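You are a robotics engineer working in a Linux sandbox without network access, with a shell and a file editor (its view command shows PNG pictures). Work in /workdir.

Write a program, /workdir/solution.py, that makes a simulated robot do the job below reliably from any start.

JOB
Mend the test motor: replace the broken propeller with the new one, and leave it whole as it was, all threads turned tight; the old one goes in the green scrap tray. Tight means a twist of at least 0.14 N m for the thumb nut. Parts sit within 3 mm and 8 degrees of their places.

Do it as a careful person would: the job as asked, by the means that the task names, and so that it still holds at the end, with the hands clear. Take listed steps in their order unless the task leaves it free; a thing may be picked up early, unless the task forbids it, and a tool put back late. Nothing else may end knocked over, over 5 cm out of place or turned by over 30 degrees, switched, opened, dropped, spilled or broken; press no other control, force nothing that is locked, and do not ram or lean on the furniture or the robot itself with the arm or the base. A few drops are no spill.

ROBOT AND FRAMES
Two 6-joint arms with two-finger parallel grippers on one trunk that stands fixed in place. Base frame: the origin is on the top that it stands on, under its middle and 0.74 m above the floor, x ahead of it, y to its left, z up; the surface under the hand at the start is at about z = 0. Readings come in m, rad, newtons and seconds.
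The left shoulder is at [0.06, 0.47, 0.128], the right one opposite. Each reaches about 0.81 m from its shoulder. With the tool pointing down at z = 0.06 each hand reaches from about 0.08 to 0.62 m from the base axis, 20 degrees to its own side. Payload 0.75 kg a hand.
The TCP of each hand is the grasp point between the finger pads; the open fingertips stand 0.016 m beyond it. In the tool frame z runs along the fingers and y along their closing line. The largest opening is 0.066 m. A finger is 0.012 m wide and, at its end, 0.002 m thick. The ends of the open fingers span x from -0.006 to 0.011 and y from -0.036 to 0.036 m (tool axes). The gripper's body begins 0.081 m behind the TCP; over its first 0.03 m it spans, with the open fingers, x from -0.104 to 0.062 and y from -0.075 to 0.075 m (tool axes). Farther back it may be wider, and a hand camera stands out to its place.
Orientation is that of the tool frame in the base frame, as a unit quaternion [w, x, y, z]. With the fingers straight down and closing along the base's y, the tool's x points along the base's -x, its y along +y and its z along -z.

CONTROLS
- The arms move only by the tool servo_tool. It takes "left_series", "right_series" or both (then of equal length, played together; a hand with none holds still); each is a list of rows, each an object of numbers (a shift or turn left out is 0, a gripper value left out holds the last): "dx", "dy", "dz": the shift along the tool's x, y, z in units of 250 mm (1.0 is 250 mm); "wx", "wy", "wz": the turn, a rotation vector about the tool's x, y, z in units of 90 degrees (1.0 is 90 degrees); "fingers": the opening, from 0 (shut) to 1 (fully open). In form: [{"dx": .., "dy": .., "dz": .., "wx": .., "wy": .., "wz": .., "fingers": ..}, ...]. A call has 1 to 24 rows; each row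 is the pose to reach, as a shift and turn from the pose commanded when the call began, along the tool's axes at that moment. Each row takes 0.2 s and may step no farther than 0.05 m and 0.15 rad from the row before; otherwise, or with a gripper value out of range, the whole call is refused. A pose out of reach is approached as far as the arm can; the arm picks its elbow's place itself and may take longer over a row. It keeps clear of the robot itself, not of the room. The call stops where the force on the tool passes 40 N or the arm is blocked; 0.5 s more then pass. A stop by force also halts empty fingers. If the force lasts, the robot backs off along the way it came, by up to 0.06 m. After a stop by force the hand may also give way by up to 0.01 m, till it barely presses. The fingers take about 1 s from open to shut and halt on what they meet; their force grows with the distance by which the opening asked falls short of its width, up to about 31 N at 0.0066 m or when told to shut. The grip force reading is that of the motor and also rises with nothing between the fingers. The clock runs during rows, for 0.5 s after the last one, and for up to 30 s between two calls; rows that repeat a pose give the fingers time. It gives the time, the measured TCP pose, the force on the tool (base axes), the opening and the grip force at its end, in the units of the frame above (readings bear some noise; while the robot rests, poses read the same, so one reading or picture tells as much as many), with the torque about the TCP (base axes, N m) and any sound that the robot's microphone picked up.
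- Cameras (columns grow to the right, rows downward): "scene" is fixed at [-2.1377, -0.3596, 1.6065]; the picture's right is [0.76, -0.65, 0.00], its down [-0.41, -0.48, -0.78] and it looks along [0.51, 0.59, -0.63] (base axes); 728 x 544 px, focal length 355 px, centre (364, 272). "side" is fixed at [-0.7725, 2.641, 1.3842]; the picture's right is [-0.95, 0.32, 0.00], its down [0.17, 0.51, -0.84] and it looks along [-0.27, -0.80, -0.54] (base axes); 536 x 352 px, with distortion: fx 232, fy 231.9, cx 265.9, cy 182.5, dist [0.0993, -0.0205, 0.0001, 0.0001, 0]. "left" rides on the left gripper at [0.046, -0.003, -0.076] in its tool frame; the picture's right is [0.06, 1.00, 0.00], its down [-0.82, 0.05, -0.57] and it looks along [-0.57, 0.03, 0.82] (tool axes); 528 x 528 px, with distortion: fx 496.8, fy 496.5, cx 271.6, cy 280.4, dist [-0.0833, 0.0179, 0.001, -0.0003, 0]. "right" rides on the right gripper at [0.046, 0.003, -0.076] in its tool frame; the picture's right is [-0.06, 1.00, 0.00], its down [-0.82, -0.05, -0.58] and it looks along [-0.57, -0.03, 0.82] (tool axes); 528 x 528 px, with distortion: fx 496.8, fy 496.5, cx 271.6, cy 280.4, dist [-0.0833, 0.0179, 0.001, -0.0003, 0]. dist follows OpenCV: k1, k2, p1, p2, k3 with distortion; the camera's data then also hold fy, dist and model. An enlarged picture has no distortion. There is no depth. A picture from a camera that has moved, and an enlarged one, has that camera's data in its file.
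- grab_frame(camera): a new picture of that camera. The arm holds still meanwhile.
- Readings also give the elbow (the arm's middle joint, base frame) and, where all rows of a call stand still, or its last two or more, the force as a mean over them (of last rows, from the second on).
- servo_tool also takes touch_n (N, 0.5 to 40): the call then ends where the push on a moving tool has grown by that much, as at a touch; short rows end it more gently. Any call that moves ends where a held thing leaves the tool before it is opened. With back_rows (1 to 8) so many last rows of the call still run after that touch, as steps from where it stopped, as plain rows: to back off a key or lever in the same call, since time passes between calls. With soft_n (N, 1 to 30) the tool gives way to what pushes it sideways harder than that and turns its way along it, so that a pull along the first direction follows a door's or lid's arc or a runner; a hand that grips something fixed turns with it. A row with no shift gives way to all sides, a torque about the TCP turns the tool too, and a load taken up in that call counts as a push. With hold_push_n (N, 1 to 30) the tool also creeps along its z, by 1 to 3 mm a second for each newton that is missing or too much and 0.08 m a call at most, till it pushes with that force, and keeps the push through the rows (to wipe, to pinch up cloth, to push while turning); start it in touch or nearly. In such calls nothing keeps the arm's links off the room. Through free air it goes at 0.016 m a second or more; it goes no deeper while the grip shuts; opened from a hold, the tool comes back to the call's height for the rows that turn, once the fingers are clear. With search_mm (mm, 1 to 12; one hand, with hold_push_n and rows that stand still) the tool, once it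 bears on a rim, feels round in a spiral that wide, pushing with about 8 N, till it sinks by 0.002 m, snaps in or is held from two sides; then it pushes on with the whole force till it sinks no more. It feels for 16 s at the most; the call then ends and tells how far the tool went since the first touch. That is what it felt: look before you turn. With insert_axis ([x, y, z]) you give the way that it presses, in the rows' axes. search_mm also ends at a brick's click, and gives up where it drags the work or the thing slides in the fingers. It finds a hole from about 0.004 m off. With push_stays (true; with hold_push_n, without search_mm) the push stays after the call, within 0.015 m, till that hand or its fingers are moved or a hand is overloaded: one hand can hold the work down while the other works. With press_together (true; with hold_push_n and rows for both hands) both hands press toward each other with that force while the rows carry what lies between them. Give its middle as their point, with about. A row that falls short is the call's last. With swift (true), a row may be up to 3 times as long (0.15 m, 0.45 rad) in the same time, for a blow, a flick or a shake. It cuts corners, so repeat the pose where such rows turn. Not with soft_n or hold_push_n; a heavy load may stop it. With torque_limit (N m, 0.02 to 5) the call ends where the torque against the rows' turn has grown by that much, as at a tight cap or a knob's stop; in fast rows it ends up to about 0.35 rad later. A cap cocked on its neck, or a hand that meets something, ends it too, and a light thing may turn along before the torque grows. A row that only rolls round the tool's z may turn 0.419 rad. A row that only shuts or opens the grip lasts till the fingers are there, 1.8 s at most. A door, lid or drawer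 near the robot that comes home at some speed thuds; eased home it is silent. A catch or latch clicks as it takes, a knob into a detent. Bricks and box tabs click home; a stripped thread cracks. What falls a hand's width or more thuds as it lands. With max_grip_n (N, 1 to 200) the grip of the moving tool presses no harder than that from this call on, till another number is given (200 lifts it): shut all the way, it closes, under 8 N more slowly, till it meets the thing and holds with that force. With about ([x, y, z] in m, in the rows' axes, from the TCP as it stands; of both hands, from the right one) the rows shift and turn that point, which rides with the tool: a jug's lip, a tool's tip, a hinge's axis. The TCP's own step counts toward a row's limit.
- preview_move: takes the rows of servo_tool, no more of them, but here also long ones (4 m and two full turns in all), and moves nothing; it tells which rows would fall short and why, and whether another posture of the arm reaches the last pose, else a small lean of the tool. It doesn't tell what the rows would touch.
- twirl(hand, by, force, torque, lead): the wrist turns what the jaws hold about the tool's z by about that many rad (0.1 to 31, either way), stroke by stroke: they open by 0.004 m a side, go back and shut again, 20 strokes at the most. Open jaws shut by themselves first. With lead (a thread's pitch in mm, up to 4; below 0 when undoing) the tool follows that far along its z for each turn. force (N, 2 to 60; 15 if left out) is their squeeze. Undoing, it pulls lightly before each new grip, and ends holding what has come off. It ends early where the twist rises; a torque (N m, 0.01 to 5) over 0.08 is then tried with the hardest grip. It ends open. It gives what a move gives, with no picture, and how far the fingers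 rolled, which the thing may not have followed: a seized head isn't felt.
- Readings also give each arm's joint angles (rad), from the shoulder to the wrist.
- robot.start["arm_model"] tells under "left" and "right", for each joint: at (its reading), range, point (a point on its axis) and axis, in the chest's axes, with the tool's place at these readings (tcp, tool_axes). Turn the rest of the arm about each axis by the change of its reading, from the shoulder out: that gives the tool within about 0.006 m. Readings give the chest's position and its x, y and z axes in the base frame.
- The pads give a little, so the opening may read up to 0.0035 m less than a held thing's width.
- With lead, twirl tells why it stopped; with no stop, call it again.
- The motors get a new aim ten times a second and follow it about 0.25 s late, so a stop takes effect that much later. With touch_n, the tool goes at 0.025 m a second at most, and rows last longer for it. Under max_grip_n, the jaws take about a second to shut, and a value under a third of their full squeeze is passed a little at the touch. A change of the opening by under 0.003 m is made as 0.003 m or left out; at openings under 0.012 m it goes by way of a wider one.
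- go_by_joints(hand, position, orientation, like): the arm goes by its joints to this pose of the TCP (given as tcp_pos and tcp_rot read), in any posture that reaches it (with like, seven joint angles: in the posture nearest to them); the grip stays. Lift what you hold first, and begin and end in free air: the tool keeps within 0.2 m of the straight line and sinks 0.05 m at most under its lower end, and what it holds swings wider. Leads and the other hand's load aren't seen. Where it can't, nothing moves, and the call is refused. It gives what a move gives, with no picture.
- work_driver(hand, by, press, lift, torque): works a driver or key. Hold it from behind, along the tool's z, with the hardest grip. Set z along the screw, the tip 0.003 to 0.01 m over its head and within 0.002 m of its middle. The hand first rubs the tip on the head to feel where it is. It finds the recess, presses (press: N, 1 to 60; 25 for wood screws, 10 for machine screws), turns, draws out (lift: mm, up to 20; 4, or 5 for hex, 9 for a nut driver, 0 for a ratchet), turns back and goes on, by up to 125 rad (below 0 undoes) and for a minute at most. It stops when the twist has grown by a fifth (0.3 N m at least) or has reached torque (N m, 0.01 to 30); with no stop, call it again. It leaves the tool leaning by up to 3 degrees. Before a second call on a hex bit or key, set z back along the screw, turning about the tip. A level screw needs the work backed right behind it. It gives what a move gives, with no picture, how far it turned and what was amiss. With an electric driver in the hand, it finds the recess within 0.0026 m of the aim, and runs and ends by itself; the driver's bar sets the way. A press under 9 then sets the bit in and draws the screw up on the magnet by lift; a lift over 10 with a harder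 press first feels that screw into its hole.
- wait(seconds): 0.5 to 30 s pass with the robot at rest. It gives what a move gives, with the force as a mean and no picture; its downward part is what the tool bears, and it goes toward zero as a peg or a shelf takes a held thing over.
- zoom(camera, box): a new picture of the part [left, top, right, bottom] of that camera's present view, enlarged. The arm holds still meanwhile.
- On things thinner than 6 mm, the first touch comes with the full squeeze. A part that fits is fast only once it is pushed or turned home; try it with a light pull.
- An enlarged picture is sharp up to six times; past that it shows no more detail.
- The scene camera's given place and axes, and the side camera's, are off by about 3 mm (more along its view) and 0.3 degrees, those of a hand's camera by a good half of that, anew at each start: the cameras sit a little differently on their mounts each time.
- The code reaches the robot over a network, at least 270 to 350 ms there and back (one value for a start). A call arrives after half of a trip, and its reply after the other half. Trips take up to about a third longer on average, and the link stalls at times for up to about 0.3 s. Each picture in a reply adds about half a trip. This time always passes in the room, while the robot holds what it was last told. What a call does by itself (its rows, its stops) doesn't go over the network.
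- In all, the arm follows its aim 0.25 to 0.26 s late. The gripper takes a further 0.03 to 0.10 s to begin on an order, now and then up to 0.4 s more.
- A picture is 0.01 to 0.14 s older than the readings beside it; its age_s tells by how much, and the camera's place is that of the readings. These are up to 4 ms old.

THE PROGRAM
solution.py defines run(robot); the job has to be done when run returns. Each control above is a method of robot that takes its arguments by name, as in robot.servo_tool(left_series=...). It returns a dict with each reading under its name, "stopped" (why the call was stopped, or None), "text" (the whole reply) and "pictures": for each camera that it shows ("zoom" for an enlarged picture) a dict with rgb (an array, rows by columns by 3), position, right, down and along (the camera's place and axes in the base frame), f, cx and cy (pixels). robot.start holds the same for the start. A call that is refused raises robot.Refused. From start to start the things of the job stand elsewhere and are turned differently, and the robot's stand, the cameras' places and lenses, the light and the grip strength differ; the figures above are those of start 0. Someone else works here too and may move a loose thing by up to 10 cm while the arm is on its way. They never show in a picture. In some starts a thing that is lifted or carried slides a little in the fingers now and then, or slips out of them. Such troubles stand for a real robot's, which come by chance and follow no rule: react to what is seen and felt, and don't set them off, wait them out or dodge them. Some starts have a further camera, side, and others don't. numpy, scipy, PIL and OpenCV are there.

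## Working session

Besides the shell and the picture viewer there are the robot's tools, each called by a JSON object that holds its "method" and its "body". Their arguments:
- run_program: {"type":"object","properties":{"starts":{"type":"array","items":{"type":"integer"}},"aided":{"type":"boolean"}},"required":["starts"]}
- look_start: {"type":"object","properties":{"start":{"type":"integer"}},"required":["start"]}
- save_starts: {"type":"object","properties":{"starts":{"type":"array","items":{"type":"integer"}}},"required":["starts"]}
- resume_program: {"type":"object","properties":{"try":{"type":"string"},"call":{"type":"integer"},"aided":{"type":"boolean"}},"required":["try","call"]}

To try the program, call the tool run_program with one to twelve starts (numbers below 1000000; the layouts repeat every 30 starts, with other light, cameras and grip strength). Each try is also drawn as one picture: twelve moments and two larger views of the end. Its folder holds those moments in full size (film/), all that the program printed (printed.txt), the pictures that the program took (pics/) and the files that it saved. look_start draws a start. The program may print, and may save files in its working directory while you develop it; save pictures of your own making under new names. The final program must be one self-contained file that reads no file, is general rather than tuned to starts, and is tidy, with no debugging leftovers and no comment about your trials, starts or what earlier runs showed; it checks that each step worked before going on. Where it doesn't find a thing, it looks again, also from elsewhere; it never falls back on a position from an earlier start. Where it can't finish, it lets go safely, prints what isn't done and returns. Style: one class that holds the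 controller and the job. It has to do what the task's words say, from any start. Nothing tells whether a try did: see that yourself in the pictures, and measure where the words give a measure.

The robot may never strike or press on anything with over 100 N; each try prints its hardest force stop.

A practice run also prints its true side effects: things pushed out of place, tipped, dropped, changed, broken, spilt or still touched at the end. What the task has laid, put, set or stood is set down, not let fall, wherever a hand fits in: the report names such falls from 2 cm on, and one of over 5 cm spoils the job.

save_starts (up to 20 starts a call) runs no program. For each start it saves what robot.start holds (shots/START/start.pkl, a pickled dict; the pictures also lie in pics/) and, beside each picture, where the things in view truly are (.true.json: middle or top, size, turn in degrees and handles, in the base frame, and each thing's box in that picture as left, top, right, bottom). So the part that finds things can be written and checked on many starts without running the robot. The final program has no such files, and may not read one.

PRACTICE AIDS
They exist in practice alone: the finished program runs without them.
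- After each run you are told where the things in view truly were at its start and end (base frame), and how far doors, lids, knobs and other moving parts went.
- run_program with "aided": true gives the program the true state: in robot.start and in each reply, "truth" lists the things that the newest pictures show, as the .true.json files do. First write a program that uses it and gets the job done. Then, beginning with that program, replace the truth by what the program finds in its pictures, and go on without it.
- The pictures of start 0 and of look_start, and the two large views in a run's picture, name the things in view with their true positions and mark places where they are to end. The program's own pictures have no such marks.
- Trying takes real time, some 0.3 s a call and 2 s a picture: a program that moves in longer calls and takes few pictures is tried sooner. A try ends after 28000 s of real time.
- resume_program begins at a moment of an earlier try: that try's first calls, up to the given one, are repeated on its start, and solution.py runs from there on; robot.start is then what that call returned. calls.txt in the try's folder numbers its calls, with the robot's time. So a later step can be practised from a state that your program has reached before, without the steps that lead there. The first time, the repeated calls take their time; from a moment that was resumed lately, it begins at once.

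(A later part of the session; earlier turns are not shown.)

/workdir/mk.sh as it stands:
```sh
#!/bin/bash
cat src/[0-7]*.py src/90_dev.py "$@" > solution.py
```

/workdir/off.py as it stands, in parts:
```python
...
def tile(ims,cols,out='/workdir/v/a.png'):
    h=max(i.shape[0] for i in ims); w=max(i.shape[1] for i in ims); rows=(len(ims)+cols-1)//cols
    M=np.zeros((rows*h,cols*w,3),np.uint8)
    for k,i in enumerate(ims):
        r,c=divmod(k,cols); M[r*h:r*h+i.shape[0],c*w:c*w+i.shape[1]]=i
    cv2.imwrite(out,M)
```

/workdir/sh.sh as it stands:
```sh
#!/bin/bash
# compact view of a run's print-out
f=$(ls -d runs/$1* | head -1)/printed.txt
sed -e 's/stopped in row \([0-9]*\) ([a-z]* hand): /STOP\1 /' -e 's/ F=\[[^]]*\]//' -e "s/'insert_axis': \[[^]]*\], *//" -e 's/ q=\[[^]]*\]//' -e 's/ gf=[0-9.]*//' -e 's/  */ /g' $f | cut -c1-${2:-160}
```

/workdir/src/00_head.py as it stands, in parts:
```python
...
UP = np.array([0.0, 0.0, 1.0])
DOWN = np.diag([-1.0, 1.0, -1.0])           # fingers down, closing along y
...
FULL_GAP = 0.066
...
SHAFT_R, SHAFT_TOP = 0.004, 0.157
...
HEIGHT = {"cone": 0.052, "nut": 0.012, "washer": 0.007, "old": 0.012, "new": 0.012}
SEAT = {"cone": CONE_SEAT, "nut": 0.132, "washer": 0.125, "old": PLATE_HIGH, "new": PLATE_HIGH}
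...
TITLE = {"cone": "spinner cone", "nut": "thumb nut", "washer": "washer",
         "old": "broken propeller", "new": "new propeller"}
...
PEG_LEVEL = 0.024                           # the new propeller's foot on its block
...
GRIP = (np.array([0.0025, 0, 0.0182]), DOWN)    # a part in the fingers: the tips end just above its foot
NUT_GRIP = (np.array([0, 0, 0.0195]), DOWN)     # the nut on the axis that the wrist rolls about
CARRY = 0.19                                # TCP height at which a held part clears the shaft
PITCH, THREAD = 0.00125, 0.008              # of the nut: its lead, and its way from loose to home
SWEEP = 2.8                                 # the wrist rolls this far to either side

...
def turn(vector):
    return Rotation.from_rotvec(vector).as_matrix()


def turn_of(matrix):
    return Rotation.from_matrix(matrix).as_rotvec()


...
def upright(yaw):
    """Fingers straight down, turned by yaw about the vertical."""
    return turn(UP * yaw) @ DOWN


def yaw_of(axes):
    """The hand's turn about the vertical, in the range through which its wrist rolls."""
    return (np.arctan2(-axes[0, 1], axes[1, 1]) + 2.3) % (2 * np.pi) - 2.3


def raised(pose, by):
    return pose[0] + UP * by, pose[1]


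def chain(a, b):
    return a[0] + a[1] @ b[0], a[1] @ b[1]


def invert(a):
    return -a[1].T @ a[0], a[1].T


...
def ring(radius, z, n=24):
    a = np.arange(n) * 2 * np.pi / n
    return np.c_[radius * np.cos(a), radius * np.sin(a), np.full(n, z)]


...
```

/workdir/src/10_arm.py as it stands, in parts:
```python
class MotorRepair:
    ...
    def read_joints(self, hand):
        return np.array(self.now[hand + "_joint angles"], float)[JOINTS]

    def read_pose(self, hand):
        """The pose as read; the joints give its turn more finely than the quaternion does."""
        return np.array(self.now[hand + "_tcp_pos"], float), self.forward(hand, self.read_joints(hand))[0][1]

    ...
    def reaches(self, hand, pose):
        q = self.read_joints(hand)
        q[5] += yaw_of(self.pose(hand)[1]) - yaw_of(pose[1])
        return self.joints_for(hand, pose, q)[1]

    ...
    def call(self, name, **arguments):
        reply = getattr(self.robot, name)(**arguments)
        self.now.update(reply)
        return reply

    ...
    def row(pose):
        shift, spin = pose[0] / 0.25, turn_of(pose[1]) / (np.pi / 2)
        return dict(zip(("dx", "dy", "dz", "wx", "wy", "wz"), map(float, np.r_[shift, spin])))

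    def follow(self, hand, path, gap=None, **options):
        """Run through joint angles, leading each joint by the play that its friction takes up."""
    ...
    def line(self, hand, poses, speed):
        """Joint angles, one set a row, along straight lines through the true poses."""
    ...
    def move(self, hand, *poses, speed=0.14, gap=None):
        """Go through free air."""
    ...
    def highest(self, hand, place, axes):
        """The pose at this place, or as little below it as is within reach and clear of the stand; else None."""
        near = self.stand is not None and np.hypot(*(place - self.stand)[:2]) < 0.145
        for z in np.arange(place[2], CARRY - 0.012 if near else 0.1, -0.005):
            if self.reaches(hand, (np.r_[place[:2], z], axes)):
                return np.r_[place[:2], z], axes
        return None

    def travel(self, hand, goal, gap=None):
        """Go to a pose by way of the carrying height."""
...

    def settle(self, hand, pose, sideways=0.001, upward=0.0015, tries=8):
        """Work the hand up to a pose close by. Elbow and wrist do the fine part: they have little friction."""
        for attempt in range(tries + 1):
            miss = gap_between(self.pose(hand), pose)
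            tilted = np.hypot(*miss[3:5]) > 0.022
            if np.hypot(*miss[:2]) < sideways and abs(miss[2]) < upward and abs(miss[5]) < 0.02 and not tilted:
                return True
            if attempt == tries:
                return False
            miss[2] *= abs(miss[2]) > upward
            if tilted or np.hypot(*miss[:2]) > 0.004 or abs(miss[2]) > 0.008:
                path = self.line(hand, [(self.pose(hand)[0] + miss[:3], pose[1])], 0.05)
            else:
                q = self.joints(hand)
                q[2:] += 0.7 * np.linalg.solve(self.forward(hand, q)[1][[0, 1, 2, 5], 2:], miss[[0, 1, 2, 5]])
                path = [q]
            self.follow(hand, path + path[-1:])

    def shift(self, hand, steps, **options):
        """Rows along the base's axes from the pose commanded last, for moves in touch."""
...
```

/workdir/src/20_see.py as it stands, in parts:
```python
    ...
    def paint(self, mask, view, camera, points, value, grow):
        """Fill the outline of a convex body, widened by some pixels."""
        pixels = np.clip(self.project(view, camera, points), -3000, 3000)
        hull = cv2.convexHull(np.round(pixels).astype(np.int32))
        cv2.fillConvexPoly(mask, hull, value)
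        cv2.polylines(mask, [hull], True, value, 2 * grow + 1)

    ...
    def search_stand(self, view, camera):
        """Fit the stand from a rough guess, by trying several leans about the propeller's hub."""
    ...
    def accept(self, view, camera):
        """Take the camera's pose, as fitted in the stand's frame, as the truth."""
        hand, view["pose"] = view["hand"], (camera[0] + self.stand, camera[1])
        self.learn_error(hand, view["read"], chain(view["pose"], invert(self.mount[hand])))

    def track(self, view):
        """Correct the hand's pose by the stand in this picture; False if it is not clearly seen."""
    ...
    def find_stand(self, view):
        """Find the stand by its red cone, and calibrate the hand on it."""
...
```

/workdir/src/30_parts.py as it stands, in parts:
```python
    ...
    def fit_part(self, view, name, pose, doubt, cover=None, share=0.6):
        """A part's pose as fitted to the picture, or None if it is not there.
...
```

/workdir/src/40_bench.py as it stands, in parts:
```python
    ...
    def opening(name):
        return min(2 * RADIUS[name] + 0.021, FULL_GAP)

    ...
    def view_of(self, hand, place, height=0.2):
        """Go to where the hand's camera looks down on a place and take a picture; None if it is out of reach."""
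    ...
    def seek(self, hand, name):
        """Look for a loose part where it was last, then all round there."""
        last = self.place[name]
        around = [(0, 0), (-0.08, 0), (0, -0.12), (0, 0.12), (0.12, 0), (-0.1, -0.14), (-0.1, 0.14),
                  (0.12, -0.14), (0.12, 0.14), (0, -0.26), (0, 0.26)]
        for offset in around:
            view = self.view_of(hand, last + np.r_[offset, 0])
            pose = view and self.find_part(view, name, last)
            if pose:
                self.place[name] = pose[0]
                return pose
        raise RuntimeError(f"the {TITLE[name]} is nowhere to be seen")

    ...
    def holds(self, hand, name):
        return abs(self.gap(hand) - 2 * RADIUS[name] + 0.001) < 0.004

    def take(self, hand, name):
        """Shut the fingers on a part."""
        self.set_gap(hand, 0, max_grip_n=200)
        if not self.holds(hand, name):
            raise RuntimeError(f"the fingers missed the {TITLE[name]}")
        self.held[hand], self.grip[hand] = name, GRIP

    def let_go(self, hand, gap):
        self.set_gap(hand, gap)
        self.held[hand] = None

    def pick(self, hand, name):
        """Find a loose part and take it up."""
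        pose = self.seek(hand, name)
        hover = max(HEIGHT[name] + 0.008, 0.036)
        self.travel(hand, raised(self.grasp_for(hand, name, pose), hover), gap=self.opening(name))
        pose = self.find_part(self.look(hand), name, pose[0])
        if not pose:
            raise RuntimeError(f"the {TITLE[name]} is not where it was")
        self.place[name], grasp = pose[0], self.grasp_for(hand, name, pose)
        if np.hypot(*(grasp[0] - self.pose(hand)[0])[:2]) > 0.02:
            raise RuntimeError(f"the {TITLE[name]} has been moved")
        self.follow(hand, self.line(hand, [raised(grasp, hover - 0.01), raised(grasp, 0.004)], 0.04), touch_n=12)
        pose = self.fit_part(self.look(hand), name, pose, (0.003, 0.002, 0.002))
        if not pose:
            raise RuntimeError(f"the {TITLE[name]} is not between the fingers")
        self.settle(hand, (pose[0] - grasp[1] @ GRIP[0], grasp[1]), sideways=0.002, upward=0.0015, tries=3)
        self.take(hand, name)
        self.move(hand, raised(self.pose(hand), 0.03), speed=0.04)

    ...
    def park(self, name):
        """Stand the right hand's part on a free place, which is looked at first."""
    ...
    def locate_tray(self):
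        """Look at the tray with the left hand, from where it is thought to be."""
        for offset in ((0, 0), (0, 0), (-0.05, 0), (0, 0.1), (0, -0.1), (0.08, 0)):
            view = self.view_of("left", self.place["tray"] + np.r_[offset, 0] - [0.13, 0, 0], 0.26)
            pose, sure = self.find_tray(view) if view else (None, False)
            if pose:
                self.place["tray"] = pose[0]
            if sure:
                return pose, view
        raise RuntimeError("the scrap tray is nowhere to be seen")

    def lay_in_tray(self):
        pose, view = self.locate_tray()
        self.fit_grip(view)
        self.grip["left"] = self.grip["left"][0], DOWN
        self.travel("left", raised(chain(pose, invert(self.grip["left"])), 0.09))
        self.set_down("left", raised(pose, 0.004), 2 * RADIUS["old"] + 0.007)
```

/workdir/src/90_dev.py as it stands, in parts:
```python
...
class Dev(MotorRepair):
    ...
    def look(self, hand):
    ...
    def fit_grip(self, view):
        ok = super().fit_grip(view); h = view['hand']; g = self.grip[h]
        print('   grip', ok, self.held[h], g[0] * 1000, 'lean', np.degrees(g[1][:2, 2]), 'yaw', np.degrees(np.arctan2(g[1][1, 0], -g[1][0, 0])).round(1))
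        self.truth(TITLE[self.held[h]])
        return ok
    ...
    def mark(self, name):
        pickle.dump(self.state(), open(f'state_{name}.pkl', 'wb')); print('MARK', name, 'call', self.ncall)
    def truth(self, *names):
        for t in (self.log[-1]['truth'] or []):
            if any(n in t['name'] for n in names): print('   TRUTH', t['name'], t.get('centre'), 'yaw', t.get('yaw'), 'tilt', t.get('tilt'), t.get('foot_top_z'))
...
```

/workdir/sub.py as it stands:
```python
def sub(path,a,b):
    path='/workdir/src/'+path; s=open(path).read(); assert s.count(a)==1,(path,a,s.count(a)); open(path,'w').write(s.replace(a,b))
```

```bash
cd /workdir; cp -r src src_bak1; cat > /tmp/ed.py <<'EOF'
from sub import sub
# settle: lean tolerance as a parameter
sub('10_arm.py','def settle(self, hand, pose, sideways=0.001, upward=0.0015, tries=8):','def settle(self, hand, pose, sideways=0.001, upward=0.0015, lean=0.035, tries=8):')
sub('10_arm.py','tilted = np.hypot(*miss[3:5]) > 0.022','tilted = np.hypot(*miss[3:5]) > lean')
sub('40_bench.py','''        pose = self.fit_part(self.look(hand), name, pose, (0.003, 0.002, 0.002))
        if not pose:
            raise RuntimeError(f"the {TITLE[name]} is not between the fingers")
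        self.settle(hand, (pose[0] - grasp[1] @ GRIP[0], grasp[1]), sideways=0.002, upward=0.0015, tries=3)
''','''        pose = self.fit_part(self.look(hand), name, pose, (0.003, 0.002, 0.02))
        if not pose:
            raise RuntimeError(f"the {TITLE[name]} is not between the fingers")
        axes = turn(np.cross(UP, pose[1][:, 2])) @ grasp[1]
        self.settle(hand, (pose[0] - axes @ GRIP[0], axes), sideways=0.002, lean=0.022, tries=3)
''')
sub('40_bench.py','''        around = [(0, 0), (-0.08, 0), (0, -0.12), (0, 0.12), (0.12, 0), (-0.1, -0.14), (-0.1, 0.14),
                  (0.12, -0.14), (0.12, 0.14), (0, -0.26), (0, 0.26)]''','''        around = [(-0.03, 0), (-0.1, 0), (0, -0.12), (0, 0.12), (0.1, 0), (-0.1, -0.14), (-0.1, 0.14),
                  (0.1, -0.14), (0.1, 0.14), (0, -0.26), (0, 0.26)]''')
sub('40_bench.py','''for offset in ((0, 0), (0, 0), (-0.05, 0), (0, 0.1), (0, -0.1), (0.08, 0)):''','''for offset in ((0, 0.1), (0, 0.1), (-0.05, 0), (0, -0.1), (0.08, 0.1), (0, 0.2)):''')
EOF
PYTHONPATH=. python /tmp/ed.py
cat > src/50_shaft.py <<'EOF'

    # ------------------------------------------------------------ work on the shaft

    def watch(self):
        """A picture from the right hand, with the hand's pose corrected by the stand and the held part measured."""
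        view = self.look("right")
        view["grip"] = bool(self.held["right"]) and self.fit_grip(view)
        view["tracked"] = self.track(view)
        return view

    def on_axis(self, name, z):
        """A part's pose on the shaft, with its foot at that height. Turned so, the fingers miss the blades."""
        return self.stand + UP * z, turn(UP * -np.pi / 2 * (name not in ("nut", "cone")))

    def foot(self):
        return chain(self.pose("right"), self.grip["right"])[0][2]

    def face_stand(self, gap=None):
        """Come before the stand and make sure of the hand's pose there."""
        for offset in ([-0.05, 0, 0.195], [-0.08, 0, 0.195], [-0.07, -0.04, 0.195]):
            self.travel("right", (self.stand + offset, DOWN), gap)
            view = self.watch()
            if view["tracked"]:
                return view
        raise RuntimeError("the test stand is not clearly seen")

    def seen_on_shaft(self, view, name):
        """The pose of the topmost part on the shaft as fitted to the picture, or None if it is not there."""
        cover = view["cover"].copy()
        if name != "cone":
            shaft = np.vstack([ring(SHAFT_R, SEAT[name] + HEIGHT[name]), ring(SHAFT_R, SHAFT_TOP)])
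            self.paint(cover, view, view["pose"], shaft + self.stand, 9, 2)
        for lift in (0, 0.004, 0.008, 0.013, 0.019, 0.025):
            pose = self.fit_part(view, name, self.on_axis(name, SEAT[name] + lift), (0.0003, 0.003, 0.002), cover, 0.7)
            if pose and np.hypot(*(pose[0] - self.stand)[:2]) < 0.002:
                return pose
        return None

    def inspect(self, name):
        """Look whether that part is the topmost on the shaft, and how it sits there."""
        pose = self.seen_on_shaft(self.face_stand(FULL_GAP), name)
        self.on_shaft = [part for part in self.on_shaft if part != name] + [name] * bool(pose)
        print('   ON SHAFT', name, pose and ((pose[0] - self.stand) * 1000, np.degrees(turn_of(pose[1]))))  # DEV
        return pose

    def close_in(self, name, z, grip=GRIP):
        """From before the stand, bring the open fingers round a part on the shaft."""
        goal = chain(self.on_axis(name, z), invert(grip))
        self.move("right", (np.r_[goal[0][:2], CARRY], goal[1]), raised(goal, 0.018), speed=0.08, gap=self.opening(name))
        if not self.watch()["tracked"]:
            raise RuntimeError("the test stand is not where it was")
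        self.move("right", raised(goal, 0.002), speed=0.04)
        self.watch()
        self.settle("right", goal)

    def rise(self):
        """Take the right hand straight up, to the carrying height or as far as it reaches."""
        place, axes = self.pose("right")
        if place[2] < CARRY - 0.01:
            self.move("right", self.highest("right", np.r_[place[:2], CARRY], axes) or (place + UP * 0.03, axes), speed=0.06)

    def draw_off(self, name):
        """Pull the held part straight up, clear of the shaft."""
        self.on_shaft.remove(name)
        self.move("right", raised(self.pose("right"), SHAFT_TOP + 0.01 - self.foot()), speed=0.03)
        if self.foot() < SHAFT_TOP + 0.002 or not self.holds("right", name):
            raise RuntimeError(f"the {TITLE[name]} did not come off")

    def stroke(self, to, gap, step=0.41, **options):
        """Set the fingers and roll the wrist to that angle; shut fingers follow the thread."""
        by = to - self.read_joints("right")[5]
        lead = self.read_pose("right")[1].T @ UP * -PITCH * by / (2 * np.pi) * (gap == 0)
        rows = [dict(self.row((lead * share, np.eye(3))), wz=float(by * share / (np.pi / 2)), fingers=gap / FULL_GAP)
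                for share in np.linspace(0, 1, int(abs(by) / step) + 2)]
        stopped = self.call("servo_tool", right_series=rows, **options)["stopped"]
        if gap == 0 and not self.holds("right", "nut"):
            raise RuntimeError("the fingers are not on the thumb nut")
        return stopped

    def new_grip(self, angle, foot):
        """Let go of the nut, roll back to that angle, and keep the open fingers centred on it."""
        self.stroke(angle, 0.04)
        self.held["right"] = None
        view = self.watch()
        if not view["tracked"]:
            raise RuntimeError("the test stand is not where it was")
        goal = self.stand + UP * (foot + NUT_GRIP[0][2]), upright(yaw_of(self.pose("right")[1]))
        self.settle("right", goal, sideways=0.0018, upward=0.0028)
        return view

    def is_free(self):
        """Whether the nut in the fingers follows a light pull; if not, the pull is taken back."""
        before = self.pose("right")[0][2]
        self.shift("right", [UP * 0.004, UP * 0.008])
        if self.pose("right")[0][2] > before + 0.003:
            return True
        self.shift("right", [UP * -0.004, UP * -0.008])
        return False

    def unscrew(self, foot):
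        """Turn the nut off its thread, stroke by stroke; it ends in the fingers."""
        self.close_in("nut", foot, NUT_GRIP)
        for _ in range(14):
            self.new_grip(SWEEP, min(foot, SEAT["nut"] + THREAD))
            self.stroke(-SWEEP, 0, max_grip_n=200)
            foot += PITCH * SWEEP / np.pi
            if foot > SEAT["nut"] + THREAD and self.is_free():
                self.held["right"], self.grip["right"] = "nut", NUT_GRIP
                return
        raise RuntimeError("the thumb nut does not come off its thread")

    def screw_on(self, foot):
        """Run the nut down its thread with a light grip, then turn it tight with the full one."""
        for _ in range(16):
            view = self.new_grip(-SWEEP, foot)
            print('   NUT', self.seen_on_shaft(view, 'nut')); self.truth('nut')  # DEV
            foot = max(foot - PITCH * SWEEP / np.pi, SEAT["nut"])
            if self.stroke(SWEEP, 0, max_grip_n=12, torque_limit=0.08) and self.tighten():
                return
        raise RuntimeError("the thumb nut does not get tight")

    def tighten(self):
        """Whether the nut stands the tightening twist without turning on."""
        for _ in range(4):
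            view = self.new_grip(0.5, SEAT["nut"])
            print('   NUT', self.seen_on_shaft(view, 'nut')); self.truth('nut')  # DEV
            begin = self.read_joints("right")[5]
            if not self.stroke(begin + 0.6, 0, step=0.05, max_grip_n=200, torque_limit=TWIST):
                return False
            if self.read_joints("right")[5] < begin + 0.15:
                return True
        return False

    def hold_above(self, name):
        """The hand's pose with the part above the shaft's tip; it makes up for the part's lean as its reach allows."""
        place, axes = self.grip["right"]
        lean = np.cross(axes[:, 2], DOWN[:, 2])
        for share in (0.4, 1):
            pose = chain(self.on_axis(name, SHAFT_TOP + 0.012), invert((place, turn(lean * share) @ axes)))
            if self.reaches("right", raised(pose, 0.008)):
                break
        return pose

    def over_shaft(self, name):
        """Hold the part just above the shaft's tip, true to its axis."""
        self.move("right", self.hold_above(name), speed=0.08)
        view = self.watch()
        if not (view["tracked"] and view["grip"]):
            raise RuntimeError(f"the {TITLE[name]} is not clearly seen over the shaft")
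        self.settle("right", self.hold_above(name), sideways=0.0013, upward=0.007, tries=4)

    def slide_down(self, depth):
        """Lower the held part till its foot is at that height, circling gently where it sticks; False if it stays stuck."""
        aim, radii = self.foot(), [0.003, 0.005, 0.007, 0.01]
        while self.foot() > depth + 0.002:
            step = max(min(self.foot(), SHAFT_TOP + 0.002) - 0.01, depth - 0.004) - aim
            if step < -0.003:
                stopped = self.follow("right", self.line("right", [raised(self.pose("right"), step)], 0.015))
                aim += step
            elif radii:
                stopped = self.shift("right", np.vstack([np.tile(ring(radii.pop(0), 0, 12), (2, 1))[:16], np.zeros((2, 3))]))
            else:
                return False
            if stopped:
                raise RuntimeError(f"the {TITLE[self.held['right']]} met something on its way down the shaft")
        return True

    def thread_on(self, name, depth):
        """Get the held part's bore onto the shaft and lower it till its foot is at that height."""
        self.face_stand()
        for _ in range(4):
            self.over_shaft(name)
            if self.slide_down(depth) or self.foot() < depth + 0.006:
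                return
            self.move("right", raised(self.pose("right"), SHAFT_TOP + 0.02 - self.foot()), speed=0.03)
        raise RuntimeError(f"the {TITLE[name]} does not go onto the shaft")

    def press(self, force):
        """Push the held part straight down with that force, and ease off again."""
        axis = [float(a) for a in self.read_pose("right")[1].T @ -UP]
        self.call("servo_tool", right_series=[{}] * 16, hold_push_n=force, insert_axis=axis)
        self.play["right"] = np.zeros(6)
EOF
cat > src/60_job.py <<'EOF'

    # --------------------------------------------------------------------- the job

    def rest_left(self):
        place = self.pose("left")[0]
        if place[1] < 0.3:
            self.travel("left", (np.array([0.22, 0.32, 0.27]), DOWN), FULL_GAP)

    def survey(self):
        """Find the test stand, calibrate the right hand on it, and map the bench before it."""
        self.rest_left()
        for x, y in ((0.24, -0.09), (0.22, -0.15), (0.24, -0.03), (0.2, -0.09), (0.3, -0.12), (0.24, -0.24)):
            self.move("right", (np.array([x, y, 0.25]), DOWN), gap=FULL_GAP)
            if self.find_stand(self.look("right")):
                break
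        else:
            raise RuntimeError("the test stand is nowhere to be seen")
        self.place["new"] = self.stand + [-0.06, -0.2, PEG_LEVEL]
        self.place["tray"] = self.stand + [-0.04, 0.23, 0]
        for aside in (0.03, -0.16):
            self.view_of("right", np.array([0.21, self.stand[1] + aside, 0]), 0.22)
        self.seek("right", "new")

    def calibrate_left(self):
        for offset in ([-0.15, 0.12, 0.2], [-0.12, 0.15, 0.2], [-0.17, 0.09, 0.18]):
            pose = self.highest("left", self.stand + offset, upright(np.arctan2(-offset[1], -offset[0])))
            self.travel("left", pose, FULL_GAP)
            view = self.look("left")
            camera, good, seen = self.search_stand(view, (view["pose"][0] - self.stand, view["pose"][1]))
            print('   left', good, seen)  # DEV
            if good > 70 and good > 0.75 * seen:
                return self.accept(view, camera)
        raise RuntimeError("the left hand does not see the test stand")

    def strip(self, name):
        """Take a part off the shaft and stand it on the bench."""
        if not self.held["right"]:
            pose = self.inspect(name)
            if not pose:
                self.pick("right", name)
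            else:
                foot = pose[0][2] if pose[0][2] > SEAT[name] + 0.002 else SEAT[name]
                if name == "nut":
                    self.unscrew(foot)
                else:
                    self.close_in(name, foot)
                    self.take("right", name)
                self.draw_off(name)
        self.park(name)

    def scrap(self, name):
        """Carry the broken propeller to the tray with the left hand."""
        if not self.held["left"]:
            self.view_of("right", self.place["new"])
            self.calibrate_left()
            self.pick("left", name)
        self.lay_in_tray()
        self.rest_left()

    def build(self, name):
        """Put a part back on the shaft and make it fast."""
        if not self.held["right"]:
            self.pick("right", name)
        self.thread_on(name, SEAT[name] + THREAD * (name == "nut"))
        self.on_shaft.append(name)
        if name == "nut":
            self.screw_on(SEAT[name] + THREAD)
        if name == "cone":
            self.watch(); self.mark('cone_on')  # DEV
            self.press(15)
        self.let_go("right", self.opening(name))
        self.rise()
        pose = self.inspect(name)
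        self.truth('new', 'washer', 'nut', 'cone', 'stand')  # DEV
        if not pose or pose[0][2] > SEAT[name] + 0.002:
            raise RuntimeError(f"the {TITLE[name]} is not on its seat")

    def work(self):
        self.survey()
        for name in ("cone", "nut", "washer", "old"):
            self.strip(name)
        self.scrap("old")
        for name in ("new", "washer", "nut", "cone"):
            self.build(name)
EOF
sed -i 's/^SWEEP = 2.8 /TWIST = 0.2                                 # N m with which the nut is tightened\nSWEEP = 2.8 /' src/00_head.py
cat > full.py <<'EOF'
def experiment(robot):
    Dev(robot).work()
EOF
./mk.sh full.py; python -c "import solution"; ./sh.sh 025 | sed -n 1,60p
```

```text
#181 [421] servo r18 p=[-49.7 -0.7 195.5] r=[ 0.3 -0.5 -0.5] Tz=-0.07 gap=23.8 j7=0.988 
#182 look 0
 fit_part washer 84 88
 grip True washer [ 0.52 -0.23 18.81] lean [-3.51 -0.46] yaw 0.0
 TRUTH prop washer [0.341, -0.041, 0.179] yaw -36.0 tilt 3 [0.175, 0.184]
 track 52 52 [-1.04 -0.67 -0.44 0.13 -0.31 -0.03]
#183 [425] servo r14 p=[ -1.4 0.7 188.5] r=[ -0.2 0.1 -89.3] Tz=0.08 gap=23.8 j7=2.463 
#184 look 1
 fit_part washer 84 88
 grip True washer [ 0.4 -0.23 18.98] lean [-3.52 -0.21] yaw 0.0
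 TRUTH prop washer [0.39, -0.039, 0.172] yaw -125.0 tilt 3 [0.168, 0.177]
 track 42 44 [ 1.02 1.59 -0.61 -0.54 0.31 -0.04]
#185 [427] servo r2 p=[ 1.8 0.7 187.3] r=[ -0.9 -0.6 -90.2] Tz=0.08 gap=23.8 j7=2.473 
#186 [429] servo r2 p=[ 1.6 -0.1 178.3] r=[ -2.2 -0.5 -90.4] Tz=-0.07 gap=23.8 j7=2.475 
#187 [430] servo r2 p=[ -1. -2.8 195.7] r=[ 0.7 0.1 -89.9] Tz=-0.08 gap=23.8 j7=2.468 
#188 [431] servo r2 p=[ 0.1 -1.5 193.5] r=[ 1. 0. -90.] Tz=0.03 gap=23.8 j7=2.468 
#189 [434] servo r9 p=[ 0.6 -0.4 176.3] r=[ 1.8 0.1 -90.1] Tz=0.09 gap=23.8 j7=2.47 
#190 [438] servo r3 {'hold_push_n': 4, 'search_mm': 6} p=[ -0.3 0.3 147.8] r=[ 2. 0.2 -89.9] Tz=0.01 gap=23.8 j7=2.47 STOP3 it sank and bears again, or is held 
#191 [439] servo r2 p=[ -0. 0.7 147.7] r=[ 2.2 0.2 -89.9] Tz=0.02 gap=23.8 j7=2.47 
#192 [440] servo r2 p=[ -0.1 0.6 147.7] r=[ 2.5 0.3 -89.9] Tz=0.02 gap=23.8 j7=2.47 
#193 [441] servo r2 p=[ -0.1 0.5 147.7] r=[ 3. 0.3 -89.9] Tz=0.04 gap=23.8 j7=2.47 
foot 0.1287580126139355
#194 [444] servo r2 p=[ -0.8 -0.2 147.9] r=[ 2.7 0.3 -89.9] Tz=-0.01 gap=46.8 j7=2.47 
#195 [446] servo r4 p=[ -0.2 0.9 175.3] r=[ 1.7 0.1 -89.9] Tz=0.01 gap=46.8 j7=2.47 
#196 [447] servo r2 p=[ -1.6 -0.1 188. ] r=[ 2.2 0.3 -89.8] Tz=-0.03 gap=46.8 j7=2.47 
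#197 [452] servo r18 p=[-48.2 0.1 198.2] r=[ 0.4 -0.7 -0.2] Tz=-0.01 gap=46.8 j7=0.979 
#198 look 2
 track 99 101 [ 3.51 -1.9 1.57 0.56 0.87 0.15]
 fit_part washer 58 60
 ON SHAFT washer (array([ 0.85, -0.45, 124.53]), array([ -0. , 0.02, -90. ]))
 TRUTH new propeller [0.39, -0.04, 0.119] yaw -91.0 tilt 0 [0.113, 0.125]
 TRUTH prop washer [0.39, -0.04, 0.129] yaw -127.0 tilt 0 [0.125, 0.132]
MARK on_washer call 198
#199 [457] servo r18 p=[-157.8 -398.2 205. ] r=[ 1.5 -0.7 0.1] Tz=-0.04 gap=46.8 j7=0.159 
#200 look 3
 fit_part nut 65 91
#201 [461] servo r10 p=[-114.3 -398.3 50.1] r=[-0.5 0.6 -0.5] Tz=-0.04 gap=46.8 j7=0.168 
#202 look 4
 fit_part nut 82 87
#203 [464] servo r4 {'touch_n': 12} p=[-111.8 -397.6 24.2] r=[0.1 0.4 0.5] Tz=0.01 gap=46.8 j7=0.136 
#204 look 5
 fit_part nut 83 86
#205 [465] servo r2 p=[-111.9 -397.8 20.5] r=[ 0.2 -0.4 0.2] Tz=0.06 gap=46.8 j7=0.143 
#206 [467] servo r2 {'max_grip_n': 200} p=[-112.4 -398. 19.9] r=[ 0.2 -0.4 -0.2] Tz=-0.01 gap=24.7 j7=0.15 
#207 [469] servo r4 p=[-114.1 -398.4 50.8] r=[ 0.2 -0.9 -0.2] Tz=0.01 gap=24.7 j7=0.15 
#208 [474] servo r22 p=[-48.3 0.8 184.1] r=[-1.8 0.2 0.5] Tz=0.04 gap=24.7 j7=0.981 
#209 look 6
 fit_part nut 84 88
 grip True nut [ 2.31 -0.01 16.22] lean [-2.85 -0.97] yaw 0.0
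 TRUTH thumb nut [0.338, -0.039, 0.171] yaw 73.0 tilt 2 [0.165, 0.178]
 track 40 40 [-3.39 0.02 -0.96 0.05 -0.8 -0.13]
#210 [477] servo r4 p=[ -0.6 -0.5 184.3] r=[-0.9 -2.6 -0.5] Tz=-0.05 gap=24.7 j7=0.916 
#211 look 7
 fit_part nut 88 88
 grip True nut [ 1.57 -0.25 17.31] lean [-1.89 -0.45] yaw 0.0
 TRUTH thumb nut [0.389, -0.041, 0.172] yaw 72.0 tilt 2 [0.165, 0.178]
 track 63 65 [ 2.99 0.72 0.01 -0.15 0.77 -0.31]
#212 [479] servo r6 p=[ 2.7 1.1 174.2] r=[-0.6 -2.3 -0.8] Tz=0.05 gap=24.7 j7=0.918 
#213 [498] servo r3 {'hold_push_n': 4, 'search_mm': 6} p=[ 2.1 -0.1 156.6] r=[ 1.7 -3.5 -0.4] Tz=0.04 gap=24.7 j7=0.915 
#214 [499] servo r2 p=[ 1.6 -3.4 161.9] r=[ 0.8 -2.7 -0.5] Tz=-0.02 gap=24.7 j7=0.915 
```

{"method": "run_program", "body": {"starts": [0,1,8], "aided": true}}

```text
start 0: the program ran to its end; ended at 141 s after 64 calls; force stops 0; side effects: ms nut is still touched; picture: runs/027_start0/film.png
truly, at the start (base frame, m): drive plate middle [0.39, -0.04, 0.111], turned -90.0 degrees; new propeller middle [0.262, -0.224, 0.03], turned 34.0 degrees; spinner cone middle [0.39, -0.04, 0.154], turned -90.0 degrees; broken propeller middle [0.39, -0.033, 0.119], turned -90.0 degrees; scrap top [0.35, 0.19, 0.004], turned -90.0 degrees; peg block middle [0.262, -0.224, 0.016], turned 34.0 degrees; green scrap tray middle [0.35, 0.19, 0.018], turned -90.0 degrees; motor test stand middle [0.39, -0.04, 0.079], turned -90.0 degrees; receiver pack middle [0.32, 0.36, 0.015], turned -86.0 degrees; leaflet middle [0.609, -0.009, 0.133], turned -92.0 degrees; radio receiver middle [0.44, 0.36, 0.01], turned -93.0 degrees
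truly, at the end (base frame, m): drive plate middle [0.391, -0.041, 0.111], turned -91.0 degrees; new propeller middle [0.262, -0.224, 0.03], turned 34.0 degrees; prop washer middle [0.391, -0.041, 0.129], turned -91.0 degrees; thumb nut middle [0.391, -0.041, 0.164], turned -60.0 degrees; spinner cone middle [0.22, -0.055, 0.026], turned -90.0 degrees; broken propeller middle [0.391, -0.034, 0.119], turned -91.0 degrees; scrap top [0.35, 0.19, 0.004], turned -90.0 degrees; motor test stand middle [0.391, -0.041, 0.079], turned -91.0 degrees; leaflet middle [0.609, -0.009, 0.133], turned -92.0 degrees; receiver pack middle [0.32, 0.36, 0.015], turned -86.0 degrees; peg block middle [0.262, -0.224, 0.016], turned 34.0 degrees; green scrap tray middle [0.35, 0.19, 0.018], turned -90.0 degrees; radio receiver middle [0.44, 0.36, 0.01], turned -93.0 degrees; small parts board middle [0.26, 0.572, 0.012], turned -90.0 degrees; radio bay middle [0.42, 0.57, 0.041], turned -90.0 degrees
 -0.07 -0.04  0.01]
#51 [104] servo r2  p=[  0.1   0.6 158.9] r=[   1.1    0.2 -107.5] F=[4.5, 4.3, 1.8] q=[ 918  723  708  -19 1702] Tz=0.11 gap=40.1 gf=0.0 j7=2.787 
#52 [105] servo r2  p=[  0.5   0.6 157.4] r=[   1.1    0.1 -107.5] F=[0.3, 1.5, 0.9] q=[ 918  725  710  -19 1699] Tz=-0.05 gap=40.1 gf=0.0 j7=2.787 
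#53 [110] servo r15 {'max_grip_n': 200} p=[  0.2   0.9 157.2] r=[   1.5    0.7 -148.1] F=[0.8, 3.5, 3.4] q=[ 919  718  722  -21 1688] Tz=-0.08 gap=25.2 gf=30.6 j7=-2.786 
#54 [114] servo r15  p=[ -0.4  -0.6 157. ] r=[   1.    -0.2 -106.6] F=[-1.0, -3.1, -0.6] q=[ 919  717  725  -23 1694] Tz=0.07 gap=40.1 gf=0.1 j7=2.773 
#55 look 16
   track 55 67 [ 0.09 -0.37 -0.22  0.03  0.04  0.01]
#56 [119] servo r15 {'max_grip_n': 200} p=[ -1.7  -0.6 157.6] r=[   0.9    0.4 -148.9] F=[-4.0, -6.7, -3.7] q=[ 921  717  723  -21 1698] Tz=-0.12 gap=25.4 gf=31.4 j7=-2.77 
#57 [124] servo r15  p=[ -0.3  -1.6 155.9] r=[   0.6   -0.3 -106.4] F=[-3.9, -4.5, -1.5] q=[ 919  721  721  -24 1700] Tz=0.07 gap=40.6 gf=0.0 j7=2.768 
#58 look 17
   track 58 66 [ 0.    0.12  0.01  0.02 -0.05 -0.  ]
#59 [129] servo r15 {'max_grip_n': 200} p=[ -1.5  -0.3 158.5] r=[   0.8    0.3 -148.8] F=[-2.8, -4.4, -2.2] q=[ 921  722  711  -21 1707] Tz=-0.06 gap=25.9 gf=31.1 j7=-2.772 
#60 [133] servo r15  p=[ -1.   -0.8 156.6] r=[   0.7   -0.1 -106.4] F=[-0.5, 0.1, -0.4] q=[ 919  721  719  -21 1701] Tz=0.04 gap=39.8 gf=0.1 j7=2.77 
#61 look 18
   track 55 66 [ 0.18 -0.02  0.08  0.01  0.05 -0.04]
#62 [138] servo r15 {'max_grip_n': 200} p=[ -0.3  -0.2 158.6] r=[   1.1    0.4 -149.1] F=[-1.3, -1.2, -1.8] q=[ 920  721  711  -23 1703] Tz=-0.06 gap=25.9 gf=31.2 j7=-2.77 
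#63 [139] servo r2  p=[ -0.8  -0.3 169.1] r=[   1.4    0.6 -148.8] F=[-5.6, -5.5, -5.6] q=[ 921  724  671  -23 1736] Tz=-0.04 gap=25.9 gf=31.8 j7=-2.775 
#64 [141] servo r3  p=[ -0.5  -0.2 174.8] r=[  -0.2   -0.6 -148.8] F=[-6.3, -7.4, -4.2] q=[ 920  777  554  -23 1826] Tz=-0.01 gap=25.9 gf=30.9 j7=-2.775 
Traceback (most recent call last):
  File "solution.py", line 1243, in run
    experiment(robot)
    ~~~~~~~~~~^^^^^^^
  File "solution.py", line 1248, in experiment
    Dev(robot).work()
    ~~~~~~~~~~~~~~~^^
  File "solution.py", line 1180, in work
    self.strip(name)
    ~~~~~~~~~~^^^^^^
  File "solution.py", line 1147, in strip
    self.draw_off(name)
    ~~~~~~~~~~~~~^^^^^^
  File "solution.py", line 984, in draw_off
    raise RuntimeError(f"the {TITLE[name]} did not come off")
RuntimeError: the thumb nut did not come off

start 1: the program ran to its end; ended at 270 s after 108 calls; force stops 0; side effects: none; picture: runs/027_start1/film.png
truly, at the start (base frame, m): new propeller middle [0.267, -0.337, 0.03], turned -21.0 degrees; spinner cone middle [0.34, -0.14, 0.154], turned -90.0 degrees; broken propeller middle [0.34, -0.133, 0.119], turned -90.0 degrees; radio bay middle [0.37, 0.47, 0.041], turned -90.0 degrees; peg block middle [0.267, -0.337, 0.016], turned -21.0 degrees; clamp bar middle [0.21, 0.39, 0.022], turned -90.0 degrees; small parts board middle [0.21, 0.472, 0.012], turned -90.0 degrees; motor test stand middle [0.34, -0.14, 0.079], turned -90.0 degrees; leaflet middle [0.584, 0.47, 0.133], turned -90.0 degrees; standard servo middle [0.32, 0.685, 0.022], turned -93.0 degrees; receiver pack middle [0.27, 0.26, 0.015], turned -86.0 degrees; standard servo middle [0.23, 0.685, 0.022], turned -86.0 degrees; leaflet middle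 [0.559, -0.158, 0.133], turned -90.0 degrees; standard servo middle [0.41, 0.685, 0.022], turned -88.0 degrees; radio receiver middle [0.39, 0.26, 0.01], turned -93.0 degrees
truly, at the end (base frame, m): new propeller middle [0.267, -0.337, 0.03], turned -21.0 degrees; prop washer middle [0.41, -0.272, 0.004], turned 0.0 degrees; spinner cone middle [0.171, -0.156, 0.026], turned -89.0 degrees; peg block middle [0.267, -0.337, 0.016], turned -21.0 degrees; motor test stand middle [0.34, -0.14, 0.079], turned -90.0 degrees; radio bay middle [0.37, 0.47, 0.041], turned -90.0 degrees; clamp bar middle [0.21, 0.39, 0.022], turned -90.0 degrees; small parts board middle [0.21, 0.472, 0.012], turned -90.0 degrees; leaflet middle [0.584, 0.47, 0.133], turned -90.0 degrees; standard servo middle [0.32, 0.685, 0.022], turned -93.0 degrees; receiver pack middle [0.27, 0.26, 0.015], turned -86.0 degrees; standard servo middle [0.23, 0.685, 0.022], turned -86.0 degrees; leaflet middle [0.559, -0.158, 0.133], turned -90.0 degrees; standard servo middle [0.41, 0.685, 0.022], turned -88.0 degrees; radio receiver middle [0.39, 0.26, 0.01], turned -93.0 degrees
1.4, -0.4, -3.1] q=[ 843  250 1397   30 1523] Tz=0.02 gap=21.8 gf=32.8 j7=2.426 
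#98 [221] servo r18  p=[-42.3 126.5 190.4] r=[-0.4  0.3  0.5] F=[-4.8, -7.9, -2.4] q=[1071  608  799   38 1761] Tz=-0.06 gap=21.8 gf=33.2 j7=1.066 
#99 look 28
   fit_part old 63 67
   grip True old [ 5.08 -0.24 16.33] lean [-0.04 -0.25] yaw 0.3
   TRUTH broken propeller [0.286, -0.014, 0.18] yaw 1.0 tilt 1 [0.173, 0.187]
#100 [254] servo r6  p=[-115.1  107.1  191.2] r=[ 0.5 -0.7 -0.2] F=[3.2, 7.5, 1.5] q=[1195  374 1182   28 1592] Tz=0.05 gap=21.8 gf=33.0 j7=1.201 
#101 look 29
   fit_part old 65 67
   grip True old [ 5.08 -0.24 16.31] lean [ 0.05 -0.19] yaw 0.3
   TRUTH broken propeller [0.213, -0.033, 0.181] yaw 0.0 tilt 1 [0.173, 0.188]
#102 [257] servo r5  p=[-118.9  106.2   78.8] r=[ 0.3 -0.1  0.3] F=[0.5, 0.9, 1.7] q=[1198  434 1469   38 1252] Tz=-0.05 gap=21.8 gf=33.3 j7=1.192 
#103 [259] servo r4  p=[-117.9  105.5   29.8] r=[-0.2 -0.1 -0.3] F=[0.1, 0.7, 1.8] q=[1197  502 1531   33 1130] Tz=-0.01 gap=21.8 gf=33.0 j7=1.204 
#104 [261] servo r8 {'touch_n': 6} p=[-117.9  106.5   16.8] r=[-0.2 -0.1 -0.3] F=[0.2, 1.0, -0.2] q=[1198  525 1540   33 1098] Tz=-0.02 gap=21.8 gf=33.2 j7=1.204 stopped in row 6 (right hand): the force on the tool changed by as much as was asked; the commanded pose now lies on the row's line, as far along as the tool got
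#105 [263] servo r2  p=[-117.5  107.    16.8] r=[-0.1 -0.3 -0.3] F=[0.3, 0.9, -0.2] q=[1199  525 1540   31 1095] Tz=0.08 gap=44.9 gf=0.0 j7=1.204 
#106 [264] servo r4  p=[-118.6  103.4   72.1] r=[-0.9  0.  -0.3] F=[-0.2, 0.0, -3.2] q=[1198  447 1471   31 1257] Tz=0.06 gap=44.9 gf=0.1 j7=1.204 
#107 [269] servo r18  p=[-112.3 -192.7  203.3] r=[ 1.7 -0.3  0. ] F=[3.6, 3.0, 2.6] q=[ 646 -483 2114   56 1507] Tz=-0.05 gap=44.9 gf=0.1 j7=0.646 
#108 look 30
Traceback (most recent call last):
  File "solution.py", line 1243, in run
    experiment(robot)
    ~~~~~~~~~~^^^^^^^
  File "solution.py", line 1248, in experiment
    Dev(robot).work()
    ~~~~~~~~~~~~~~~^^
  File "solution.py", line 1181, in work
    self.scrap("old")
    ~~~~~~~~~~^^^^^^^
  File "solution.py", line 1154, in scrap
    self.calibrate_left()
    ~~~~~~~~~~~~~~~~~~~^^
  File "solution.py", line 1126, in calibrate_left
    self.travel("left", pose, FULL_GAP)
    ~~~~~~~~~~~^^^^^^^^^^^^^^^^^^^^^^^^
  File "solution.py", line 300, in travel
    place = here[0] + (goal[0] - here[0]) * share
                       ~~~~^^^
TypeError: 'NoneType' object is not subscriptable

start 8: the program ran to its end; ended at 144 s after 66 calls; force stops 0; side effects: ms nut is still touched; picture: runs/027_start8/film.png
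truly, at the start (base frame, m): drive plate middle [0.39, -0.09, 0.111], turned -90.0 degrees; new propeller middle [0.239, -0.251, 0.03], turned -28.0 degrees; spinner cone middle [0.39, -0.09, 0.154], turned -90.0 degrees; broken propeller middle [0.39, -0.083, 0.119], turned -90.0 degrees; scrap top [0.35, 0.14, 0.004], turned -90.0 degrees; green scrap tray middle [0.35, 0.14, 0.018], turned -90.0 degrees; peg block middle [0.239, -0.251, 0.016], turned -28.0 degrees; motor test stand middle [0.39, -0.09, 0.079], turned -90.0 degrees; receiver pack middle [0.32, 0.31, 0.015], turned -86.0 degrees; leaflet middle [0.605, -0.153, 0.133], turned -92.0 degrees; radio receiver middle [0.44, 0.31, 0.01], turned -93.0 degrees
truly, at the end (base frame, m): drive plate middle [0.39, -0.09, 0.111], turned -90.0 degrees; new propeller middle [0.239, -0.251, 0.03], turned -28.0 degrees; prop washer middle [0.39, -0.09, 0.129], turned -90.0 degrees; thumb nut middle [0.39, -0.09, 0.163], turned -48.0 degrees; spinner cone middle [0.216, -0.106, 0.026], turned -90.0 degrees; broken propeller middle [0.39, -0.083, 0.119], turned -90.0 degrees; scrap top [0.35, 0.14, 0.004], turned -90.0 degrees; motor test stand middle [0.39, -0.09, 0.079], turned -90.0 degrees; leaflet middle [0.605, -0.153, 0.133], turned -92.0 degrees; receiver pack middle [0.32, 0.31, 0.015], turned -86.0 degrees; peg block middle [0.239, -0.251, 0.016], turned -28.0 degrees; clamp bar middle [0.26, 0.44, 0.022], turned -90.0 degrees; green scrap tray middle [0.35, 0.14, 0.018], turned -90.0 degrees; small parts board middle [0.26, 0.523, 0.012], turned -90.0 degrees; radio receiver middle [0.44, 0.31, 0.01], turned -93.0 degrees; radio bay middle [0.42, 0.52, 0.041], turned -90.0 degrees
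   -1.  -110.1] F=[-1.0, -1.0, -0.9] q=[ 838  535 1037    3 1594] Tz=0.05 gap=39.6 gf=0.2 j7=2.779 
#53 look 16
   track 57 70 [-0.01  0.28  0.18 -0.   -0.03 -0.04]
#54 [111] servo r15 {'max_grip_n': 200} p=[ -0.8   0.3 157.9] r=[   2.4   -0.3 -151.5] F=[-2.5, -3.9, -1.6] q=[ 838  532 1038    3 1594] Tz=-0.09 gap=24.6 gf=32.9 j7=-2.782 
#55 [116] servo r15  p=[ -0.9   0.7 158. ] r=[   1.9   -0.8 -110. ] F=[2.1, 2.7, 0.9] q=[ 839  531 1039    5 1592] Tz=0.06 gap=39.6 gf=0.0 j7=2.777 
#56 look 17
   track 59 71 [-0.03 -0.18 -0.13  0.04  0.    0.02]
#57 [121] servo r15 {'max_grip_n': 200} p=[ -0.5   0.2 158.6] r=[   2.3   -0.1 -151.9] F=[-1.3, -0.9, -2.2] q=[ 837  533 1033    5 1598] Tz=-0.12 gap=24.6 gf=32.9 j7=-2.775 
#58 [125] servo r15  p=[ -0.8  -0.4 158.9] r=[   1.6   -1.  -109.8] F=[-0.7, -1.8, -0.5] q=[ 838  533 1032    3 1602] Tz=0.08 gap=39.6 gf=0.0 j7=2.773 
#59 look 18
   track 54 68 [-0.11  0.38  0.16 -0.01 -0.04 -0.  ]
#60 [130] servo r15 {'max_grip_n': 200} p=[ -1.2   0.4 160.3] r=[   2.2   -0.4 -151.8] F=[-3.0, -2.6, -2.0] q=[ 839  534 1026    3 1608] Tz=-0.04 gap=24.9 gf=33.2 j7=-2.775 
#61 [135] servo r15  p=[ -2.1   0.8 160.6] r=[   1.5   -0.8 -109.6] F=[-4.2, -4.3, -1.6] q=[ 839  533 1027    7 1608] Tz=0.07 gap=39.9 gf=0.2 j7=2.772 
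#62 look 19
   track 54 66 [-0.02 -0.26 -0.1   0.06  0.02 -0.03]
#63 [137] servo r2  p=[ -0.8   0.9 160.8] r=[   2.    -0.9 -110. ] F=[0.3, 0.0, 0.3] q=[ 839  534 1025    3 1604] Tz=0.06 gap=39.9 gf=0.1 j7=2.779 
#64 [141] servo r15 {'max_grip_n': 200} p=[ -1.    0.1 161.5] r=[   2.7   -0.6 -151.3] F=[-0.7, -1.5, -0.2] q=[ 841  531 1027   -3 1606] Tz=-0.05 gap=24.9 gf=32.2 j7=-2.782 
#65 [142] servo r2  p=[ -1.1  -0.  167.9] r=[   2.5   -0.7 -150.9] F=[-4.5, -4.2, -3.4] q=[ 841  533 1002   -3 1630] Tz=-0.04 gap=24.9 gf=32.9 j7=-2.791 
#66 [144] servo r4  p=[ -0.9   0.  178.4] r=[   1.7   -1.2 -150.9] F=[-5.4, -6.4, -3.1] q=[ 840  549  941   -3 1688] Tz=-0.02 gap=24.9 gf=33.3 j7=-2.791 
Traceback (most recent call last):
  File "solution.py", line 1243, in run
    experiment(robot)
    ~~~~~~~~~~^^^^^^^
  File "solution.py", line 1248, in experiment
    Dev(robot).work()
    ~~~~~~~~~~~~~~~^^
  File "solution.py", line 1180, in work
    self.strip(name)
    ~~~~~~~~~~^^^^^^
  File "solution.py", line 1147, in strip
    self.draw_off(name)
    ~~~~~~~~~~~~~^^^^^^
  File "solution.py", line 984, in draw_off
    raise RuntimeError(f"the {TITLE[name]} did not come off")
RuntimeError: the thumb nut did not come off
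```

```bash
cd /workdir; cat off.py; ./sh.sh 027_start1 | grep -n -i "grip True\|TRUTH\|touch" | head -50
```

```text
"""offline helpers: rebuild a controller from a logged picture"""
import pickle,glob,importlib.util,numpy as np,cv2
src=''.join(open(f).read() for f in sorted(glob.glob('/workdir/src/[0-7]*.py')))
exec(compile(src,'sol','exec'),globals())
np.set_printoptions(precision=2,suppress=True,linewidth=200)
_C={}
def log(run):
    if run not in _C: _C[run]=pickle.load(open(glob.glob(f'/workdir/runs/{run}*')[0]+'/log.pkl','rb'))
    for e in _C[run]:
        if 'png' in e['pic']: e['pic']['rgb']=cv2.imdecode(e['pic'].pop('png'),1)
    return _C[run]
def load(run,i,**over):
    e=log(run)[i]; j=MotorRepair.__new__(MotorRepair); j.grip={}; j.taken=np.zeros(BENCH.shape[:2],bool)
    j.__dict__.update(pickle.loads(e['state'])); j.__dict__.update(over)
    if j.taken.dtype!=bool: j.taken=np.unpackbits(j.taken)[:BENCH[...,0].size].reshape(BENCH.shape[:2])>0
    return j,j.prepare(dict(e['pic']),e['hand']),e
def truth(e,name):
    for t in e['truth'] or []:
        if name in t['name']: return t
def draw(v,sc=2,box=None,text=''):
    found,seen,w,miss,cover,px=v['fit']; im=np.clip(255*(v['smooth'][:,:,::-1]/230).clip(0,1)**.7,0,255).astype(np.uint8)
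    im=cv2.resize(im,None,fx=sc,fy=sc,interpolation=cv2.INTER_CUBIC)
    for p,s,ww,m in zip(px,seen,w,miss):
        if s: cv2.circle(im,tuple(np.round((p+.5)*sc-.5).astype(int)),1,(0,255,0) if ww>0 and abs(m)<1.5 else (255,0,255),-1)
    if box:
        c=np.clip((px.mean(0)*sc).astype(int),box,528*sc-box).astype(int); im=im[c[1]-box:c[1]+box,c[0]-box:c[0]+box].copy()
    cv2.putText(im,text,(4,16),0,0.5,(0,255,255),1); return im
def tile(ims,cols,out='/workdir/v/a.png'):
    h=max(i.shape[0] for i in ims); w=max(i.shape[1] for i in ims); rows=(len(ims)+cols-1)//cols
    M=np.zeros((rows*h,cols*w,3),np.uint8)
    for k,i in enumerate(ims):
        r,c=divmod(k,cols); M[r*h:r*h+i.shape[0],c*w:c*w+i.shape[1]]=i
    cv2.imwrite(out,M)
32: grip True cone [ 2.14 -0.25 16.18] lean [0.83 0.02] yaw 0.0
33: TRUTH spinner cone [0.178, -0.156, 0.203] yaw -91.0 tilt 2 [0.176, 0.229]
36:#25 [45] servo r8 {'touch_n': 6} p=[-166.3 -18.3 17.2] r=[-0.2 -0.1 0.7] Tz=0.04 gap=40.8 j7=1.194 STOP6 the force on the tool changed by as much as was asked; 
91: grip True nut [-0.35 -0.31 19.57] lean [0.14 0.44] yaw 0.0
92: TRUTH thumb nut [0.143, -0.249, 0.177] yaw 110.0 tilt 0 [0.171, 0.183]
95:#68 [154] servo r8 {'touch_n': 6} p=[-203.8 -108.1 18.8] r=[-0.1 -0. 0.2] Tz=0.06 gap=24.8 j7=1.213 STOP6 the force on the tool changed by as much as was asked;
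115: grip True washer [ 4.04 -0.23 17.87] lean [-0.14 -0.28] yaw 0.0
116: TRUTH prop washer [0.139, -0.334, 0.179] yaw 1.0 tilt 2 [0.175, 0.183]
120: grip True washer [ 4.13 -0.42 17.75] lean [-0.12 1.29] yaw 0.0
121: TRUTH prop washer [0.412, -0.273, 0.165] yaw 0.0 tilt 2 [0.16, 0.169]
124:#86 [192] servo r8 {'touch_n': 6} p=[ 75.8 -129.8 18.1] r=[-0.1 -0.1 -0.3] Tz=0.01 gap=23.8 j7=0.499 STOP6 the force on the tool changed by as much as was asked
144: grip True old [ 5.08 -0.24 16.33] lean [-0.04 -0.25] yaw 0.3
145: TRUTH broken propeller [0.286, -0.014, 0.18] yaw 1.0 tilt 1 [0.173, 0.187]
149: grip True old [ 5.08 -0.24 16.31] lean [ 0.05 -0.19] yaw 0.3
150: TRUTH broken propeller [0.213, -0.033, 0.181] yaw 0.0 tilt 1 [0.173, 0.188]
153:#104 [261] servo r8 {'touch_n': 6} p=[-117.9 106.5 16.8] r=[-0.2 -0.1 -0.3] Tz=-0.02 gap=21.8 j7=1.204 STOP6 the force on the tool changed by as much as was ask
```

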